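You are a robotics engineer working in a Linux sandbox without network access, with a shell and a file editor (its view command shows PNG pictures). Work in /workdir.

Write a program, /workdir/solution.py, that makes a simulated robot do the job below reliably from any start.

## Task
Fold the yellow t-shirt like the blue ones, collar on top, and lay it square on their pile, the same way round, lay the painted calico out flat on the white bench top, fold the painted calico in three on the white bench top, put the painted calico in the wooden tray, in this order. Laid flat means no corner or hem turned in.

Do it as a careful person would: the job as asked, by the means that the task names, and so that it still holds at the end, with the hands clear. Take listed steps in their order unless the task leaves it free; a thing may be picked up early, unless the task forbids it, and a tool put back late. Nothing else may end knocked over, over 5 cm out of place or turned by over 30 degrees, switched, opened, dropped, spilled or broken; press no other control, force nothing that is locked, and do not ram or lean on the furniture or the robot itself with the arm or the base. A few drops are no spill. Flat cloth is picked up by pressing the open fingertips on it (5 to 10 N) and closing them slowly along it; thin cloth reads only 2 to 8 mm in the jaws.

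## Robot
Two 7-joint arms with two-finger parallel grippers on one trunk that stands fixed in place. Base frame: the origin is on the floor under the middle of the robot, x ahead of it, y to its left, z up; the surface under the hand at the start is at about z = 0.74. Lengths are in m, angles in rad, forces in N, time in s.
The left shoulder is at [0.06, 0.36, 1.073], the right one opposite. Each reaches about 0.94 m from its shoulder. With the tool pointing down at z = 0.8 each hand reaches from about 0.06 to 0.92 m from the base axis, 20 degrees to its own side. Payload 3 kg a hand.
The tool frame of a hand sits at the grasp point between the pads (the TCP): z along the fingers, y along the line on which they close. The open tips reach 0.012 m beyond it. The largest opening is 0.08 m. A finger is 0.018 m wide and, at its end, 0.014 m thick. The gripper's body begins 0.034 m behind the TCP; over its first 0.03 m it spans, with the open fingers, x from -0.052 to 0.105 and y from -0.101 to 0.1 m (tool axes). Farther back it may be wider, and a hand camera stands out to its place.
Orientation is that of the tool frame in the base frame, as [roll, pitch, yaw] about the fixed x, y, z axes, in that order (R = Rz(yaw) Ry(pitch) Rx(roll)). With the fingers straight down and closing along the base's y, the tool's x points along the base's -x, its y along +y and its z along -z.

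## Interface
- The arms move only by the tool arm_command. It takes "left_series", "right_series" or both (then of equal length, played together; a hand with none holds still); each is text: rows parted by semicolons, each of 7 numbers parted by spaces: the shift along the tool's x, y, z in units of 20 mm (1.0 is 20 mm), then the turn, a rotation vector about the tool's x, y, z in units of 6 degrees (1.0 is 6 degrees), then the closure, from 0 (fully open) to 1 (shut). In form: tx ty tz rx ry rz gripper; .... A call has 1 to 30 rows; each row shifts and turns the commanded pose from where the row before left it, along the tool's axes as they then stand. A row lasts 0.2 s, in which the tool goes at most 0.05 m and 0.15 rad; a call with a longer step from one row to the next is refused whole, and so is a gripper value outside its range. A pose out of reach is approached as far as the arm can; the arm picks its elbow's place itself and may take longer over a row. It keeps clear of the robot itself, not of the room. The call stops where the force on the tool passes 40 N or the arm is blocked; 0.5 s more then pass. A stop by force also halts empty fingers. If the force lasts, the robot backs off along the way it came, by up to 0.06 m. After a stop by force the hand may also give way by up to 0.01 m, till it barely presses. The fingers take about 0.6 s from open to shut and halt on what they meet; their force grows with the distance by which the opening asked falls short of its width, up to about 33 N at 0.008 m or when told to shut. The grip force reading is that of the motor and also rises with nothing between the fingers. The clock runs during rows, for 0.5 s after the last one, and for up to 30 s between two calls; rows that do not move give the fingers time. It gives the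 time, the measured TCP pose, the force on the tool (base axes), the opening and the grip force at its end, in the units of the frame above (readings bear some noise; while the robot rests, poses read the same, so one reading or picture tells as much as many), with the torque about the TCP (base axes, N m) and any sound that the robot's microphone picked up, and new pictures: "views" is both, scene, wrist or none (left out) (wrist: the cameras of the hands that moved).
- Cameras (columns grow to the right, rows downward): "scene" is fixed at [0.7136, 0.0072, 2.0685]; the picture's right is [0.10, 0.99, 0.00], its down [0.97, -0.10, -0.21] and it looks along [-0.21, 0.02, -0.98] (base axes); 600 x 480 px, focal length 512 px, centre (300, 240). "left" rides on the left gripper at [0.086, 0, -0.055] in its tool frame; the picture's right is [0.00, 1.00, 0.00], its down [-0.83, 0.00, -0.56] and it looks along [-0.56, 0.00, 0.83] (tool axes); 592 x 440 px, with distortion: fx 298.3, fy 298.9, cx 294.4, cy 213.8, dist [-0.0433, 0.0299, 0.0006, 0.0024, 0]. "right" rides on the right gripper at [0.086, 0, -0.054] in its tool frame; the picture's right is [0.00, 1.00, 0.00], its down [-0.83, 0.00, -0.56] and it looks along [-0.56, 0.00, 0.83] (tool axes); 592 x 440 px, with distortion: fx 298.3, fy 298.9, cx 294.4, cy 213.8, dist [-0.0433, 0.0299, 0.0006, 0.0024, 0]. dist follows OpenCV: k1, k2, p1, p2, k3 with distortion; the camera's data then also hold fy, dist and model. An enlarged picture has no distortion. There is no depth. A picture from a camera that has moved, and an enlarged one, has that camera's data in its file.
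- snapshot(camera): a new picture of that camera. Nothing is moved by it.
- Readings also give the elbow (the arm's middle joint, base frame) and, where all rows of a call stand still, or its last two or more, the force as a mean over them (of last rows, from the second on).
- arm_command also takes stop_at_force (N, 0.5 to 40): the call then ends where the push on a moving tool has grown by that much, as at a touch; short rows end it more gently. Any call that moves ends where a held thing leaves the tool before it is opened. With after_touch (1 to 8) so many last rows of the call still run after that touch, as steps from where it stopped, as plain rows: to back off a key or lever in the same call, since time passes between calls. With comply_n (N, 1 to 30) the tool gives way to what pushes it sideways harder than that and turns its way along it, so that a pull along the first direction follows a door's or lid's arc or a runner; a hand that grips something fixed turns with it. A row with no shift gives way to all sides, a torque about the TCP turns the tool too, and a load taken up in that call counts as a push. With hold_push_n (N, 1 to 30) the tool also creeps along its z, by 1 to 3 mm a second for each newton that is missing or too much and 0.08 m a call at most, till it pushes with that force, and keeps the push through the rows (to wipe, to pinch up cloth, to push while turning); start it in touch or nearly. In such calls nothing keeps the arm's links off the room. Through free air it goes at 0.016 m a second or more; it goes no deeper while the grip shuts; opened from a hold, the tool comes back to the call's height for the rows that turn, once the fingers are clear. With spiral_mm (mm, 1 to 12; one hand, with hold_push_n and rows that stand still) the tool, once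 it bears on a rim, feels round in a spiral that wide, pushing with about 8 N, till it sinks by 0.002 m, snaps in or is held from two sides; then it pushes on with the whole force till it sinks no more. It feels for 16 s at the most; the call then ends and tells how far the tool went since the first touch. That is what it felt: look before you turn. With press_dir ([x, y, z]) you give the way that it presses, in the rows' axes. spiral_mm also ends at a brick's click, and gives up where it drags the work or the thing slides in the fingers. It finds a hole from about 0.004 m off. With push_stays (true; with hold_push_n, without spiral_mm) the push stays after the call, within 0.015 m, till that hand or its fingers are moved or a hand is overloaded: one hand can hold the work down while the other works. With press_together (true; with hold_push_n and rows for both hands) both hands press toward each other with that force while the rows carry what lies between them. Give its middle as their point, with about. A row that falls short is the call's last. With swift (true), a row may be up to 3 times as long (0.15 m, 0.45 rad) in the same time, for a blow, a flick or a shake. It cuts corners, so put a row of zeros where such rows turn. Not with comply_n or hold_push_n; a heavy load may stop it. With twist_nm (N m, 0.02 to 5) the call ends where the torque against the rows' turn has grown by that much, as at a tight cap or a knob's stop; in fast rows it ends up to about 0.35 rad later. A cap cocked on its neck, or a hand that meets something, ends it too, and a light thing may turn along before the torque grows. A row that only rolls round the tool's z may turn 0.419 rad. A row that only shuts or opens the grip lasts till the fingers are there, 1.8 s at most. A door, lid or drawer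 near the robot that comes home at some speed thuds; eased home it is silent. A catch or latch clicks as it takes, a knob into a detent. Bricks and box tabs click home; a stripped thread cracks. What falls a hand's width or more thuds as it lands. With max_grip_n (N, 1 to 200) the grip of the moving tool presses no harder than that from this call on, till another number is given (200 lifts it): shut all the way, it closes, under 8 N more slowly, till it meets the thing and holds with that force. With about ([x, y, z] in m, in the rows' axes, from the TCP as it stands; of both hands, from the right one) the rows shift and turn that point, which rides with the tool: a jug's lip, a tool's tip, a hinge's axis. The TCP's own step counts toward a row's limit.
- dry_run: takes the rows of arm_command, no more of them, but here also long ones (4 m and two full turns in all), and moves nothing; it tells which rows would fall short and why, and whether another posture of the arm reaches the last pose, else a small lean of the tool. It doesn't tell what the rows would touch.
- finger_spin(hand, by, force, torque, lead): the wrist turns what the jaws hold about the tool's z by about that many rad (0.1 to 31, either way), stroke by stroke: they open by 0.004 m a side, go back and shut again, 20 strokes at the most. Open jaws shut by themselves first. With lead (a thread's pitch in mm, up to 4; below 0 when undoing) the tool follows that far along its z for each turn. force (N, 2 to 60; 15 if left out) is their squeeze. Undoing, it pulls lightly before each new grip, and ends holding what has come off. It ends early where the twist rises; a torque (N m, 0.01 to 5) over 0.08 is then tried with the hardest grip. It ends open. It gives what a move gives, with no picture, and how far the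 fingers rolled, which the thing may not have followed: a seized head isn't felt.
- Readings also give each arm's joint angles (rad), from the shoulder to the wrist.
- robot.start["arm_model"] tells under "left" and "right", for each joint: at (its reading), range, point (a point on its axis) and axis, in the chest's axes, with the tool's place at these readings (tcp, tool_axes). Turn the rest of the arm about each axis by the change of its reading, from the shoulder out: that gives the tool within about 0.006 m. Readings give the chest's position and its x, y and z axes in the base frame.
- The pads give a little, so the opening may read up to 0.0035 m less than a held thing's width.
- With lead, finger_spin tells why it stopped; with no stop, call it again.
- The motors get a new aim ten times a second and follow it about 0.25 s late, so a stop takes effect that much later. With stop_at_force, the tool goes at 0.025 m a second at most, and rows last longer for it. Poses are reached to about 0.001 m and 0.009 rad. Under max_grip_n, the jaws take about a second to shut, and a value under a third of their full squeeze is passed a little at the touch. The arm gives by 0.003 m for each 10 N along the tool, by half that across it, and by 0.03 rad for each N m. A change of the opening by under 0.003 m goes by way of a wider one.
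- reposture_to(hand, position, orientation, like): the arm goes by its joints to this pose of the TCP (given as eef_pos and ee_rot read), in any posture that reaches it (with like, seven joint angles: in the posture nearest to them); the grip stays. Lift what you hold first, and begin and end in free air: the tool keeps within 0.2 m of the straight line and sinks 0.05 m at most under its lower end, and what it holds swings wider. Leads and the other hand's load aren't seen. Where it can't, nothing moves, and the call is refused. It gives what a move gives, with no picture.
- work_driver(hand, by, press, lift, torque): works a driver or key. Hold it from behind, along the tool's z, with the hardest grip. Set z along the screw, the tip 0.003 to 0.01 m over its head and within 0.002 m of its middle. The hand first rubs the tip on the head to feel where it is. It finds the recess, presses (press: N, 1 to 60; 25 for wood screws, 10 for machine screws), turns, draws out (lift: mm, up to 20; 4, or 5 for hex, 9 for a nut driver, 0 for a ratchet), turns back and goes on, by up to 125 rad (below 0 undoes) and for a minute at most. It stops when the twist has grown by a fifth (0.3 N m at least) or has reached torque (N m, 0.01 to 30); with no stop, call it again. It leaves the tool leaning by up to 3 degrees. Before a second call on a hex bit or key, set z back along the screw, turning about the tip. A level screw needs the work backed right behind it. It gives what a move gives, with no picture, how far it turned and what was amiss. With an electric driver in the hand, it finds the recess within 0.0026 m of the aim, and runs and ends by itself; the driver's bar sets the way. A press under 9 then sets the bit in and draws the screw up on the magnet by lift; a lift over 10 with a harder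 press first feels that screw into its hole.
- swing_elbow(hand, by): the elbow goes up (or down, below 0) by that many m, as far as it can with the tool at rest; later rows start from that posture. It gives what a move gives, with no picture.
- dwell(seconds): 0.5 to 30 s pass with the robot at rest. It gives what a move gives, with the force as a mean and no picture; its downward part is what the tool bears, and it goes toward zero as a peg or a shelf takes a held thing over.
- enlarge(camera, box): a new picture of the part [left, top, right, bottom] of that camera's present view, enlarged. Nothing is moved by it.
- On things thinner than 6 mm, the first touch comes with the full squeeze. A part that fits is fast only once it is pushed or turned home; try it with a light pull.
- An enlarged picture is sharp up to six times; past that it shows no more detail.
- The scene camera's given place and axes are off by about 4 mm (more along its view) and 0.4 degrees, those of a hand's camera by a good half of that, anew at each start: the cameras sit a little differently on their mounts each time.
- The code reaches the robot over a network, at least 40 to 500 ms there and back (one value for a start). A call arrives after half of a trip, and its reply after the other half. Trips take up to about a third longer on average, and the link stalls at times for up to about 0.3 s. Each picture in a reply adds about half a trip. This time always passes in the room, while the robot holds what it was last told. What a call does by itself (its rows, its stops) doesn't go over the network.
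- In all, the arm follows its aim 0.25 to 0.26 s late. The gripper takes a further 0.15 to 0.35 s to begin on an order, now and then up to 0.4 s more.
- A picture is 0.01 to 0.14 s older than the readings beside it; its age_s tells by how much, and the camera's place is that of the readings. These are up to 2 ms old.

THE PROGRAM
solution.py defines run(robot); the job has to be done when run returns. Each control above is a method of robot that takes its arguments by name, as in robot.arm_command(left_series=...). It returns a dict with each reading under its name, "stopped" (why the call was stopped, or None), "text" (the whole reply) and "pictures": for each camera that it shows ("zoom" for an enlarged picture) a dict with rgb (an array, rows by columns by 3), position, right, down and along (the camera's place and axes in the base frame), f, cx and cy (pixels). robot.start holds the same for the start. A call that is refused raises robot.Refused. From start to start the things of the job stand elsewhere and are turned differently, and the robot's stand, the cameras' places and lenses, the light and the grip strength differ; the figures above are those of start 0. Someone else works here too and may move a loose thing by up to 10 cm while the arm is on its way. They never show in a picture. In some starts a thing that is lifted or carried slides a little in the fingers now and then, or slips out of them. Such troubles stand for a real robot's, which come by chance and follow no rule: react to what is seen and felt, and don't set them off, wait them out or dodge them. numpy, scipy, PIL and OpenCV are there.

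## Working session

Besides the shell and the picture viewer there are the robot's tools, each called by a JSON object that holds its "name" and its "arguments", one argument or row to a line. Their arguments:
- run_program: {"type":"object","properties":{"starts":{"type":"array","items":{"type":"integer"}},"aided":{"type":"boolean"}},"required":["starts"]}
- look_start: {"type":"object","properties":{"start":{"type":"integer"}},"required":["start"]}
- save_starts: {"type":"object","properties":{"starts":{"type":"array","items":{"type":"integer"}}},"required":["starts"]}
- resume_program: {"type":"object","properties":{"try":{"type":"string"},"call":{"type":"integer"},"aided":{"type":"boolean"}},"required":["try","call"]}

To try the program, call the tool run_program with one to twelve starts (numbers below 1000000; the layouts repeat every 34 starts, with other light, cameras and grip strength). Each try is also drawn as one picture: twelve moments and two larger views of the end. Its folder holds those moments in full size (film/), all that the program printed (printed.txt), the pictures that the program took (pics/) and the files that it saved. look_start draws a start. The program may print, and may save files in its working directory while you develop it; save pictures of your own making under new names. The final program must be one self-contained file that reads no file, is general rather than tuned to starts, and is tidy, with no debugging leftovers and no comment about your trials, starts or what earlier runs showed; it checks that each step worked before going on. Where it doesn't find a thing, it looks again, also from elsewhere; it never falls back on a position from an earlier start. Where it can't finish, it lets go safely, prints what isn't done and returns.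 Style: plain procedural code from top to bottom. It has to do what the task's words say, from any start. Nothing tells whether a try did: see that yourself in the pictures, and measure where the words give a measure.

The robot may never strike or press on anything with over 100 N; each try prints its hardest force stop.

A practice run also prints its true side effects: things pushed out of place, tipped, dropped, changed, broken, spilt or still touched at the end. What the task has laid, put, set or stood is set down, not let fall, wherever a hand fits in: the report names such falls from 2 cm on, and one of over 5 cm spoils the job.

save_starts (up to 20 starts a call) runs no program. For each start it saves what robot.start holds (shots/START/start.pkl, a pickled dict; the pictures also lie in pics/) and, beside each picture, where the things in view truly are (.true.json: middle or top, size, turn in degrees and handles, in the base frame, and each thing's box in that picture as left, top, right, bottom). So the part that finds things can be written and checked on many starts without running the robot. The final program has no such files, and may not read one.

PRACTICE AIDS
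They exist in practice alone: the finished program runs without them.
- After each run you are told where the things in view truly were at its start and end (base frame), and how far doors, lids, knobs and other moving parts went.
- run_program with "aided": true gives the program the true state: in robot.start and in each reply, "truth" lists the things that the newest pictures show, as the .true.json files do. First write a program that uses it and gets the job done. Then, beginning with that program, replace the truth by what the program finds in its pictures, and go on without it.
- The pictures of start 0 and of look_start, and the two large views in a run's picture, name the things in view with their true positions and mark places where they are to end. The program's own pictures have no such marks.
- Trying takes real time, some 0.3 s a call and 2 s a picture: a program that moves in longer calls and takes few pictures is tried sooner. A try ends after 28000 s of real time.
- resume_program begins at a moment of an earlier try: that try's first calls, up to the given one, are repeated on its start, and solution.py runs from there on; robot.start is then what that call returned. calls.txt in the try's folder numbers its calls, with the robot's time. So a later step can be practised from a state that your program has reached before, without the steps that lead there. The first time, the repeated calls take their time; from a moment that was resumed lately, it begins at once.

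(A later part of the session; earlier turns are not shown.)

{"name": "run_program", "arguments": {
  "starts": [0,13,23,19,1,2,18,4],
  "aided": true
}}

```text
start 0: the program ran to its end; ended at 110 s after 45 calls; force stops 0; side effects: none; picture: runs/009_start0/film.png
truly, at the start (base frame, m): yellow t-shirt middle [0.478, 0.02, 0.742]; painted calico middle [0.676, -0.444, 0.741]; white bench top top [0.547, 0.0, 0.74], turned -90.0 degrees; calico tray top [0.384, 0.477, 0.745], turned -3.0 degrees; folded blue t-shirt middle [0.354, -0.372, 0.771], turned -93.0 degrees; folded blue t-shirt middle [0.353, -0.371, 0.75], turned -95.0 degrees
truly, at the end (base frame, m): yellow t-shirt middle [0.487, 0.084, 0.748]; painted calico middle [0.676, -0.444, 0.741]; white bench top top [0.547, 0.0, 0.74], turned -90.0 degrees; calico tray top [0.384, 0.477, 0.745], turned -3.0 degrees

start 13: the program ran to its end; ended at 110 s after 45 calls; force stops 0; side effects: none; picture: runs/009_start13/film.png
truly, at the start (base frame, m): yellow t-shirt middle [0.478, 0.02, 0.742]; painted calico middle [0.652, -0.435, 0.741]; white bench top top [0.547, 0.0, 0.74], turned -90.0 degrees; folded blue t-shirt middle [0.35, -0.357, 0.771], turned -89.0 degrees; folded blue t-shirt middle [0.348, -0.354, 0.75], turned -92.0 degrees
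truly, at the end (base frame, m): yellow t-shirt middle [0.476, 0.089, 0.747]; painted calico middle [0.652, -0.435, 0.741]; white bench top top [0.547, 0.0, 0.74], turned -90.0 degrees; calico tray top [0.446, 0.476, 0.745], turned -178.0 degrees

start 23: the program crashed; ended at 92 s after 38 calls; force stops 0; side effects: none; picture: runs/009_start23/film.png
truly, at the start (base frame, m): yellow t-shirt middle [0.478, 0.07, 0.742]; painted calico middle [0.657, -0.379, 0.741]; white bench top top [0.547, 0.05, 0.74], turned -90.0 degrees; calico tray top [0.474, 0.455, 0.745], turned -177.0 degrees; folded blue t-shirt middle [0.355, -0.3, 0.771], turned -85.0 degrees; folded blue t-shirt middle [0.356, -0.294, 0.75], turned -87.0 degrees; wooden tray middle [0.474, 0.455, 0.752], turned -177.0 degrees
truly, at the end (base frame, m): yellow t-shirt middle [0.393, 0.136, 0.753]; painted calico middle [0.657, -0.379, 0.741]; white bench top top [0.547, 0.05, 0.74], turned -90.0 degrees; calico tray top [0.474, 0.455, 0.745], turned -177.0 degrees; wooden tray middle [0.474, 0.455, 0.752], turned -177.0 degrees; folded blue t-shirt middle [0.356, -0.294, 0.75], turned -87.0 degrees; folded blue t-shirt middle [0.355, -0.3, 0.771], turned -85.0 degrees
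Traceback (most recent call last):
  File "solution.py", line 363, in run
    press_slide({'right': (ctr, -45)}, lambda p, y, t: (p + t * (goal - ctr), y + 180 * t), 24, top=0.02, opening=0.08)
    ~~~~~~~~~~~^^^^^^^^^^^^^^^^^^^^^^^^^^^^^^^^^^^^^^^^^^^^^^^^^^^^^^^^^^^^^^^^^^^^^^^^^^^^^^^^^^^^^^^^^^^^^^^^^^^^^^^^
  File "solution.py", line 300, in press_slide
    play(paths, hold_push_n=force); log('slid')
    ~~~~^^^^^^^^^^^^^^^^^^^^^^^^^^
  File "solution.py", line 54, in play
    S['r'] = S['robot'].arm_command(**a, **kw)
             ~~~~~~~~~~~~~~~~~~~~~~^^^^^^^^^^^
Refused: row 1 steps farther than a row can; nothing moved

start 19: the program ran to its end; ended at 118 s after 46 calls; force stops 0; side effects: none; picture: runs/009_start19/film.png
truly, at the start (base frame, m): yellow t-shirt middle [0.528, 0.07, 0.742]; painted calico middle [0.724, -0.364, 0.741]; white bench top top [0.597, 0.05, 0.74], turned -90.0 degrees; calico tray top [0.494, 0.529, 0.745], turned 2.0 degrees; folded blue t-shirt middle [0.402, -0.321, 0.771], turned -89.0 degrees; folded blue t-shirt middle [0.4, -0.317, 0.75], turned -91.0 degrees; wooden tray middle [0.494, 0.529, 0.752], turned 2.0 degrees
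truly, at the end (base frame, m): yellow t-shirt middle [0.523, 0.145, 0.747]; painted calico middle [0.724, -0.364, 0.741]; white bench top top [0.597, 0.05, 0.74], turned -90.0 degrees; calico tray top [0.494, 0.529, 0.745], turned 2.0 degrees

start 1: the program crashed; ended at 76 s after 31 calls; force stops 0; side effects: none; picture: runs/009_start1/film.png
truly, at the start (base frame, m): yellow t-shirt middle [0.587, 0.088, 0.742]; painted calico middle [0.722, -0.366, 0.751]; white bench top top [0.647, 0.05, 0.74], turned -90.0 degrees; calico tray top [0.517, 0.475, 0.745], turned 0.0 degrees; folded blue t-shirt middle [0.453, -0.261, 0.771], turned -87.0 degrees; wooden tray middle [0.517, 0.475, 0.752], turned 0.0 degrees
truly, at the end (base frame, m): yellow t-shirt middle [0.584, 0.152, 0.748]; painted calico middle [0.722, -0.366, 0.751]; white bench top top [0.647, 0.05, 0.74], turned -90.0 degrees; calico tray top [0.517, 0.475, 0.745], turned 0.0 degrees; folded blue t-shirt middle [0.453, -0.261, 0.771], turned -87.0 degrees; folded blue t-shirt middle [0.453, -0.257, 0.75], turned -90.0 degrees; wooden tray middle [0.517, 0.475, 0.752], turned 0.0 degrees
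Traceback (most recent call last):
  File "solution.py", line 352, in run
    play(paths); log('halved')
    ~~~~^^^^^^^
  File "solution.py", line 54, in play
    S['r'] = S['robot'].arm_command(**a, **kw)
             ~~~~~~~~~~~~~~~~~~~~~~^^^^^^^^^^^
Refused: row 1 steps farther than a row can; nothing moved

start 2: the program crashed; ended at 130 s after 49 calls; force stops 0; side effects: painted tee is still touched; picture: runs/009_start2/film.png
truly, at the start (base frame, m): yellow t-shirt middle [0.528, 0.02, 0.742]; painted calico middle [0.672, -0.416, 0.751]; white bench top top [0.597, 0.0, 0.74], turned -90.0 degrees; calico tray top [0.732, 0.457, 0.745], turned 2.0 degrees; folded blue t-shirt middle [0.397, -0.367, 0.771], turned -89.0 degrees; folded blue t-shirt middle [0.395, -0.364, 0.75], turned -92.0 degrees; wooden tray middle [0.732, 0.457, 0.752], turned 2.0 degrees
truly, at the end (base frame, m): yellow t-shirt middle [0.314, -0.217, 0.818]; painted calico middle [0.672, -0.416, 0.751]; white bench top top [0.597, 0.0, 0.74], turned -90.0 degrees; calico tray top [0.732, 0.457, 0.745], turned 2.0 degrees; folded blue t-shirt middle [0.397, -0.367, 0.771], turned -89.0 degrees; folded blue t-shirt middle [0.395, -0.364, 0.75], turned -92.0 degrees
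Traceback (most recent call last):
  File "solution.py", line 406, in run
    drape(['left', 'right'], {'left': 0.069 * pv, 'right': -0.069 * pv}, sg * pu, 0.225, {'left': yaw_of(pu, -90), 'right': yaw_of(pu, 90)})
    ~~~~~^^^^^^^^^^^^^^^^^^^^^^^^^^^^^^^^^^^^^^^^^^^^^^^^^^^^^^^^^^^^^^^^^^^^^^^^^^^^^^^^^^^^^^^^^^^^^^^^^^^^^^^^^^^^^^^^^^^^^^^^^^^^^^^^^^^
  File "solution.py", line 379, in drape
    play(paths); log('draped')
    ~~~~^^^^^^^
  File "solution.py", line 54, in play
    S['r'] = S['robot'].arm_command(**a, **kw)
             ~~~~~~~~~~~~~~~~~~~~~~^^^^^^^^^^^
Refused: row 1 steps farther than a row can; nothing moved

start 18: the program ran to its end; ended at 104 s after 45 calls; force stops 0; side effects: none; picture: runs/009_start18/film.png
truly, at the start (base frame, m): yellow t-shirt middle [0.458, 0.136, 0.742]; painted calico middle [0.694, -0.327, 0.741]; white bench top top [0.547, 0.1, 0.74], turned -90.0 degrees; calico tray top [0.417, 0.525, 0.745], turned 0.0 degrees; folded blue t-shirt middle [0.357, -0.261, 0.771], turned -89.0 degrees; folded blue t-shirt middle [0.356, -0.258, 0.75], turned -91.0 degrees; wooden tray middle [0.417, 0.525, 0.752], turned 0.0 degrees
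truly, at the end (base frame, m): yellow t-shirt middle [0.456, 0.22, 0.744]; painted calico middle [0.694, -0.327, 0.741]; white bench top top [0.547, 0.1, 0.74], turned -90.0 degrees; calico tray top [0.417, 0.525, 0.745], turned 0.0 degrees

start 4: the program crashed; ended at 68 s after 31 calls; force stops 0; side effects: none; picture: runs/009_start4/film.png
truly, at the start (base frame, m): yellow t-shirt middle [0.512, 0.134, 0.742]; painted calico middle [0.712, -0.326, 0.741]; white bench top top [0.597, 0.1, 0.74], turned -90.0 degrees; calico tray top [0.467, 0.525, 0.745], turned 0.0 degrees; folded blue t-shirt middle [0.404, -0.272, 0.771], turned -86.0 degrees; folded blue t-shirt middle [0.404, -0.267, 0.75], turned -89.0 degrees; wooden tray middle [0.467, 0.525, 0.752], turned 0.0 degrees
truly, at the end (base frame, m): yellow t-shirt middle [0.509, 0.198, 0.747]; painted calico middle [0.712, -0.326, 0.741]; white bench top top [0.597, 0.1, 0.74], turned -90.0 degrees; calico tray top [0.467, 0.525, 0.745], turned 0.0 degrees; wooden tray middle [0.467, 0.525, 0.752], turned 0.0 degrees; folded blue t-shirt middle [0.404, -0.267, 0.75], turned -89.0 degrees; folded blue t-shirt middle [0.404, -0.272, 0.771], turned -86.0 degrees
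Traceback (most recent call last):
  File "solution.py", line 352, in run
    play(paths); log('halved')
    ~~~~^^^^^^^
  File "solution.py", line 54, in play
    S['r'] = S['robot'].arm_command(**a, **kw)
             ~~~~~~~~~~~~~~~~~~~~~~^^^^^^^^^^^
Refused: row 1 steps farther than a row can; nothing moved
```

```bash
cd /workdir; for s in 0 13 23 19 1 2 18 4; do echo == $s; grep -v "^\[" runs/009_start$s/log.txt | cut -c1-150 | head -14; tail -1 runs/009_start$s/log.txt | cut -c1-30; done
```

```text
== 0
variant 0.9 14 H2 F1
frame 0.0 0.24600000000000008 -0.14299999999999985 0.18700000000000044
frame -3.630117557159128 0.24538291310207153 -0.040824884241820035 0.23780527125567902
strip 2.102086966384886 0.4343037892041735 0.19246746468369552
packet 3.177122137641809 0.4122586227611853 0.43116632798785853 0.1953056707598845
[end] t=109.8 real=454  | l [0
== 13
variant 0.6 14 H1 F1
frame -0.250697647991876 0.24935640625662767 -0.144143396598256 0.18631087471769844
frame -1.154478730707599 0.24504339950269582 -0.06353840115814093 0.1962024066947374
strip 1.5434961099258822 0.4374848894853302 0.18312817479732438
packet 1.7411453531862557 0.4270427906631765 0.4490786927387741 0.1829092384209198
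[end] t=109.9 real=474  | l [0
== 23
variant 0.75 24 C2 spin2
frame -0.17988031460096035 0.2441086799606817 -0.0978002236423466 0.23389988781645754
frame -2.078858682727882 0.24181157280367677 -0.031274802303395646 0.2419082715436147
strip -1.6091744164110255 0.4429883742841156 0.18470831316908104
REACH left hand out of reach, approached as far as the arm can: row 9 (row 9: joint 4 at its end (1 is at the shoulder); short by 0.035 m and 0.0 rad)
REACH left hand out of reach, approached as far as the arm can: row 1 (row 1: joint 4 at its end (1 is at the shoulder); short by 0.032 m and 0.0 rad)
packet 5.3206710872639205 0.1973612922364666 0.2513535220335282 0.1895476508798543
REACH right hand out of reach, approached as far as the arm can: row 7 (row 7: the arm would meet the other arm; short by 0.008 m and 0.122 rad)
REACH right hand out of reach, approached as far as the arm can: row 1 (row 1: the arm would meet the other arm; short by 0.009 m and 0.122 rad)
[pressed] t=91.9 real=479  | l
== 19
variant 0.9 24 H2 Z
frame -0.10447113605755931 0.29170230622082066 -0.09335619614760883 0.2347344268224951
frame -0.811795725211765 0.2862627916302074 -0.013353184519727918 0.24375666951148328
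strip 1.3350713219506904 0.43683263060100763 0.1751155885777751
REACH left hand out of reach, approached as far as the arm can: row 2 (row 2: the arm would meet the other arm; short by 0.008 m and 0.0 rad)
REACH right hand out of reach, approached as far as the arm can: row 2 (row 2: the arm would meet the other arm; short by 0.009 m and 0.0 rad)
STOP stopped in row 2 (left hand): the arm was blocked (arm near the other arm); the commanded pose is no
STOP stopped in row 1 (left hand): the arm was blocked (forearm on the other arm); the commanded pose is 
packet 1.3316078919911816 0.42674479250864017 0.44164778623103396 0.17511541170508044
REACH right hand out of reach, approached as far as the arm can: row 17 (row 17: the arm would meet the robot's body; short by 0.017 m and 0.0 rad)
REACH right hand out of reach, approached as far as the arm can: row 5 (row 5: the arm would meet the robot's body; short by 0.01 m and 0.0 rad)
[end] t=118.0 real=428  | l [0
== 1
variant 1.0 14 C1 spin1
frame -1.3077469094898064 0.352013526424215 -0.0637289686818586 0.26491146746858757
frame -2.303527482150074 0.34886747256768685 0.019895687972955708 0.27384556871041815
REACH right hand out of reach, approached as far as the arm can: row 11 (row 11: the arm is stretched; short by 0.015 m and 0.035 rad)
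REACH right hand out of reach, approached as far as the arm can: row 7 (row 7: the arm is stretched; short by 0.011 m and 0.0 rad)
strip -2.427225985516158 0.4414185719622309 0.17903384947552073
REACH right hand out of reach, approached as far as the arm can: row 19 (row 19: the arm is stretched; short by 0.032 m and 0.052 rad)
REACH right hand out of reach, approached as far as the arm can: row 1 (row 1: the arm is stretched; short by 0.017 m and 0.017 rad)
REACH right hand out of reach, approached as far as the arm can: row 5 (row 5: joint 4 at its end (1 is at the shoulder); short by 0.0 m and 0.0 rad)
[pinched] t=75.4 real=353  | l
== 2
variant 0.75 14 C2 spin2c
frame 0.0 0.29400000000000015 -0.14399999999999985 0.18500000000000044
frame -0.6419322443857295 0.29203769140410674 -0.06020916748147754 0.19560389430862643
strip -0.20428124864305172 0.43921826284849086 0.17542485632425076
packet -2.4701691190473882 0.12308562710034632 0.20779530534056517 0.17698456237217602
packet -28.688979989046903 0.13971833820154467 0.22127613657506298 0.17826233147514844
REACH left hand out of reach, approached as far as the arm can: row 12 (row 12: joint 1 at its end (1 is at the shoulder); short by 0.023 m and 0.017 
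[over] t=129.3 real=645  | l [
== 18
variant 0.6 24 H2 F1t
frame 1.687948297239358 0.22887698904760265 -0.04638234473336186 0.28394769465459563
REACH right hand out of reach, approached as far as the arm can: row 2 (row 2: the arm would meet the robot's body; short by 0.004 m and 0.0 rad)
frame 1.575702080710172 0.2295879189618835 0.020594138603361595 0.34684613123795144
REACH left hand out of reach, approached as far as the arm can: row 9 (row 9: joint 4 at its end (1 is at the shoulder); short by 0.033 m and 0.0 rad)
REACH left hand out of reach, approached as far as the arm can: row 1 (row 1: joint 4 at its end (1 is at the shoulder); short by 0.034 m and 0.0 rad)
strip 0.5895125053567887 0.11790115541325175 0.3117365555836487
REACH left hand out of reach, approached as far as the arm can: row 4 (row 4: the arm would meet the other arm; short by 0.018 m and 0.087 rad)
REACH left hand out of reach, approached as far as the arm can: row 1 (row 1: the arm would meet the other arm; short by 0.018 m and 0.087 rad)
REACH left hand out of reach, approached as far as the arm can: row 9 (row 9: the arm would meet the other arm; short by 0.006 m and 0.0 rad)
REACH right hand out of reach, approached as far as the arm can: row 9 (row 9: the arm is stretched; short by 0.007 m and 0.0 rad)
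REACH left hand out of reach, approached as far as the arm can: row 5 (row 5: the arm would meet the other arm; short by 0.009 m and 0.0 rad)
REACH right hand out of reach, approached as far as the arm can: row 5 (row 5: the arm is stretched; short by 0.008 m and 0.0 rad)
packet 1.5736067650617935 0.43206779050333083 0.45097805950650716 0.2581771303497859
[end] t=104.3 real=326  | l [0
== 4
variant 0.5 14 H2 Zt
frame -0.20798044220146295 0.28383478184190164 -0.02866398607984578 0.3016532741278852
frame -0.08141311151936474 0.2827524731181073 0.043554117875936674 0.30245154971239735
REACH right hand out of reach, approached as far as the arm can: row 12 (row 12: the arm is stretched; short by 0.005 m and 0.017 rad)
REACH right hand out of reach, approached as far as the arm can: row 6 (row 6: the arm is stretched; short by 0.011 m and 0.0 rad)
strip 1.2245007846856708 0.443198014259501 0.1886073974209871
REACH right hand out of reach, approached as far as the arm can: row 17 (row 17: the arm would meet the other arm; short by 0.012 m and 0.017 rad)
REACH left hand out of reach, approached as far as the arm can: row 1 (row 1: the arm would meet the other arm; short by 0.008 m and 0.017 rad)
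REACH right hand out of reach, approached as far as the arm can: row 1 (row 1: the arm would meet the other arm; short by 0.01 m and 0.017 rad)
STOP stopped in row 1 (left hand): the arm was blocked (arm near the other arm); the commanded pose is no
[pinched] t=67.8 real=309  | l
```

```bash
cd /workdir; python3 dev/rect.py pics/a.png 8 0.2,0.83,-0.13,0.40,0.743,0.0023 $(for k in 2 4 5; do for s in 0 13 23 19 1 2 18 4; do (ls runs/009_start$s/pics/*zoom.png | head -$k | tail -1); done; done); for s in 0 13 2; do echo; grep "^\[" runs/009_start$s/log.txt | cut -c1-170 | sed 's/real=[0-9]* *//; s/ F\[[^]]*, \([^,]*\)\]/ Fz \1/g' | grep -v released | sed -n 1,16p; done
```

```text
[pressed] t=12.0 | l [0.5656, 0.2635, 0.755] Fz 1.5 gap 0.0377 gf 0.2 | r [0.2654, 0.1842, 0.7546] Fz 2.4 gap 0.0381 gf 0.2
[pinched] t=14.1 | l [0.5752, 0.2493, 0.7545] Fz 7.0 gap 0.0019 gf 32.7 | r [0.2654, 0.1674, 0.7549] Fz 5.1 gap 0.0 gf 25.8
[folded] t=17.6 | l [0.5754, -0.0082, 0.7615] Fz 0.8 gap 0.0018 gf 33.2 | r [0.2659, 0.0725, 0.7607] Fz -1.1 gap 0.0 gf 26.0
[pressed] t=33.3 | l [0.6056, -0.0667, 0.7549] Fz 3.2 gap 0.0602 gf 0.0 | r [0.3148, 0.0436, 0.7565] Fz -0.2 gap 0.0598 gf 0.0
[slid] t=35.1 | l [0.6061, 0.0039, 0.7548] Fz 3.8 gap 0.0602 gf 0.1 | r [0.3167, 0.1136, 0.7548] Fz 3.6 gap 0.0598 gf 0.1
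[pressed] t=47.9 | l [0.2628, -0.0522, 0.7559] Fz 0.3 gap 0.0381 gf 0.1 | r [0.558, -0.1506, 0.7546] Fz 2.0 gap 0.0377 gf 0.1
[pinched] t=50.6 | l [0.2646, -0.0352, 0.7547] Fz 7.0 gap 0.0 gf 21.0 | r [0.5693, -0.1352, 0.7549] Fz 5.7 gap 0.0022 gf 32.8
[folded] t=54.1 | l [0.2692, 0.0588, 0.7611] Fz -0.2 gap 0.0 gf 20.7 | r [0.5851, 0.1203, 0.7605] Fz 4.0 gap 0.0016 gf 33.4
[pressed] t=69.5 | l [0.2638, 0.1458, 0.7585] Fz -0.3 gap 0.0381 gf 0.1 | r [0.2689, 0.007, 0.7577] Fz -0.3 gap 0.0374 gf 0.0
[pinched] t=71.6 | l [0.2814, 0.1457, 0.7548] Fz 6.7 gap 0.0002 gf 6.3 | r [0.2864, 0.0084, 0.7545] Fz 4.6 gap 0.0001 gf 9.9
[halved] t=76.7 | l [0.6347, 0.1606, 0.7678] Fz 1.0 gap 0.0002 gf 6.1 | r [0.6382, 0.0211, 0.7672] Fz 0.5 gap 0.0001 gf 9.4
[pressed] t=91.2 | l [0.3308, 0.5607, 1.248] Fz 0.3 gap 0.0301 gf 0.1 | r [0.4685, 0.1731, 0.772] Fz 0.4 gap 0.0445 gf 0.0
[pinched] t=93.2 | l [0.3308, 0.5607, 1.2479] Fz 0.6 gap 0.0301 gf 0.0 | r [0.4702, 0.1514, 0.7666] Fz 0.2 gap 0.0 gf 25.6
[lifted] t=96.3 | l [0.3311, 0.5607, 1.2479] Fz -0.1 gap 0.0301 gf 0.1 | r [0.4801, -0.0136, 1.032] Fz -0.1 gap 0.0 gf 26.0
[over] t=99.0 | l [0.3312, 0.5608, 1.2477] Fz -0.7 gap 0.0301 gf 0.1 | r [0.3591, -0.2757, 1.0036] Fz 0.0 gap 0.0 gf 25.8
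[draped] t=103.6 | l [0.3308, 0.5607, 1.2479] Fz -0.1 gap 0.0301 gf 0.1 | r [0.3489, -0.4461, 0.8032] Fz 0.4 gap 0.0 gf 25.3

[pressed] t=11.4 | l [0.5696, 0.2597, 0.7562] Fz 1.0 gap 0.0382 gf 0.1 | r [0.2703, 0.1816, 0.7547] Fz 3.1 gap 0.0377 gf 0.1
[pinched] t=13.4 | l [0.5795, 0.2445, 0.7546] Fz 6.4 gap 0.0019 gf 31.9 | r [0.2705, 0.1646, 0.7544] Fz 6.9 gap 0.0044 gf 5.7
[folded] t=16.8 | l [0.5777, -0.0124, 0.7623] Fz 0.8 gap 0.0019 gf 31.8 | r [0.2709, 0.0691, 0.7611] Fz 2.3 gap 0.0044 gf 5.5
[pressed] t=36.0 | l [0.6108, -0.0723, 0.7572] Fz -0.1 gap 0.0601 gf 0.1 | r [0.3185, 0.0402, 0.758] Fz 1.1 gap 0.0604 gf 0.2
[slid] t=37.8 | l [0.6103, -0.0004, 0.755] Fz 2.4 gap 0.0601 gf 0.1 | r [0.3199, 0.1112, 0.7566] Fz 3.9 gap 0.0607 gf 0.0
[pressed] t=50.1 | l [0.2664, -0.06, 0.7557] Fz 1.0 gap 0.0378 gf 0.1 | r [0.5639, -0.1474, 0.7545] Fz 4.8 gap 0.0382 gf 0.1
[pinched] t=52.1 | l [0.2669, -0.0427, 0.7547] Fz 6.9 gap 0.0 gf 25.2 | r [0.5741, -0.1318, 0.7544] Fz 7.0 gap 0.0026 gf 33.6
[folded] t=56.2 | l [0.2685, 0.0454, 0.7604] Fz 0.5 gap 0.0 gf 25.5 | r [0.5807, 0.1189, 0.76] Fz 2.4 gap 0.0026 gf 34.1
[pressed] t=70.1 | l [0.3259, 0.5588, 1.2494] Fz -0.4 gap 0.0299 gf 0.0 | r [0.2565, 0.0866, 0.7598] Fz 1.0 gap 0.0375 gf 0.0
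[pinched] t=72.0 | l [0.3259, 0.5587, 1.2495] Fz -0.2 gap 0.0299 gf 0.1 | r [0.2752, 0.0873, 0.755] Fz 2.3 gap 0.0 gf 26.2
[halved] t=76.3 | l [0.3258, 0.5587, 1.2495] Fz 0.8 gap 0.0299 gf 0.0 | r [0.6336, 0.0952, 0.7716] Fz 0.2 gap 0.0 gf 26.0
[pressed] t=91.1 | l [0.3282, 0.5595, 1.2483] Fz 0.4 gap 0.0299 gf 0.0 | r [0.4617, 0.1774, 0.7725] Fz -0.3 gap 0.0451 gf 0.0
[pinched] t=93.1 | l [0.3282, 0.5595, 1.2482] Fz -0.5 gap 0.0299 gf 0.1 | r [0.4628, 0.1561, 0.7651] Fz 0.1 gap 0.0001 gf 26.0
[lifted] t=96.1 | l [0.3286, 0.5596, 1.2481] Fz -0.8 gap 0.0299 gf 0.1 | r [0.4672, 0.0016, 1.0172] Fz -0.5 gap 0.0001 gf 26.5
[over] t=99.5 | l [0.3283, 0.5596, 1.2482] Fz 0.0 gap 0.0299 gf 0.0 | r [0.3506, -0.2647, 0.9929] Fz 0.6 gap 0.0001 gf 26.8
[draped] t=104.1 | l [0.3282, 0.5601, 1.248] Fz -1.1 gap 0.0299 gf 0.1 | r [0.3508, -0.4218, 0.8018] Fz -0.4 gap 0.0001 gf 26.5

[pressed] t=12.8 | l [0.6149, 0.264, 0.7546] Fz 2.6 gap 0.0379 gf 0.1 | r [0.3133, 0.1812, 0.7547] Fz 4.3 gap 0.0384 gf 0.0
[pinched] t=14.9 | l [0.625, 0.2492, 0.7547] Fz 6.0 gap 0.0023 gf 21.9 | r [0.3131, 0.1648, 0.7546] Fz 6.1 gap 0.0032 gf 21.8
[folded] t=18.7 | l [0.626, -0.0087, 0.7596] Fz 0.3 gap 0.0022 gf 21.5 | r [0.3123, 0.0718, 0.7601] Fz 1.5 gap 0.0032 gf 21.9
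[pressed] t=34.2 | l [0.6555, -0.0683, 0.7559] Fz 1.1 gap 0.0601 gf 0.1 | r [0.3629, 0.0415, 0.7594] Fz -0.2 gap 0.0596 gf 0.0
[slid] t=36.1 | l [0.6537, 0.0031, 0.7551] Fz 2.9 gap 0.06 gf 0.0 | r [0.3636, 0.1124, 0.7569] Fz 2.6 gap 0.0595 gf 0.0
[pressed] t=50.8 | l [0.3122, -0.0569, 0.7546] Fz 3.4 gap 0.0382 gf 0.0 | r [0.6084, -0.1427, 0.7549] Fz 1.8 gap 0.0385 gf 0.1
[pinched] t=52.9 | l [0.3123, -0.0397, 0.7544] Fz 5.5 gap 0.0041 gf 21.9 | r [0.6183, -0.128, 0.7545] Fz 6.6 gap 0.0019 gf 22.4
[folded] t=56.6 | l [0.3137, 0.054, 0.763] Fz 0.2 gap 0.0041 gf 22.0 | r [0.6207, 0.1326, 0.7613] Fz 1.3 gap 0.0019 gf 22.3
[pressed] t=74.2 | l [0.7108, 0.1664, 0.7588] Fz 0.9 gap 0.0379 gf 0.1 | r [0.7048, 0.0282, 0.7574] Fz 1.3 gap 0.0379 gf 0.2
[pinched] t=76.3 | l [0.6941, 0.1662, 0.7576] Fz 4.6 gap 0.0045 gf 22.0 | r [0.6874, 0.0284, 0.7564] Fz 5.6 gap 0.0024 gf 20.2
[halved] t=81.0 | l [0.3468, 0.1662, 0.7678] Fz 3.4 gap 0.0044 gf 21.8 | r [0.3523, 0.0284, 0.7692] Fz 2.9 gap 0.0024 gf 20.4
[pressed] t=97.0 | l [0.3306, 0.5608, 1.2479] Fz 0.2 gap 0.0304 gf 0.0 | r [0.359, 0.0989, 0.7699] Fz 0.2 gap 0.08 gf 0.0
[slid] t=102.6 | l [0.3304, 0.5609, 1.2479] Fz 0.2 gap 0.0304 gf 0.0 | r [0.4805, 0.0496, 0.763] Fz 3.0 gap 0.08 gf 0.0
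[pressed] t=118.8 | l [0.5611, 0.0746, 0.7731] Fz -0.5 gap 0.0449 gf 0.0 | r [0.4987, -0.0467, 0.7715] Fz 0.1 gap 0.045 gf 0.1
[pinched] t=121.0 | l [0.542, 0.0851, 0.767] Fz -1.0 gap 0.0003 gf 17.6 | r [0.4802, -0.0361, 0.7639] Fz 1.4 gap 0.0019 gf 4.9
[lifted] t=125.1 | l [0.3751, 0.1764, 1.062] Fz -0.1 gap 0.0003 gf 17.6 | r [0.3147, 0.0572, 1.0611] Fz 0.7 gap 0.0018 gf 5.6
```

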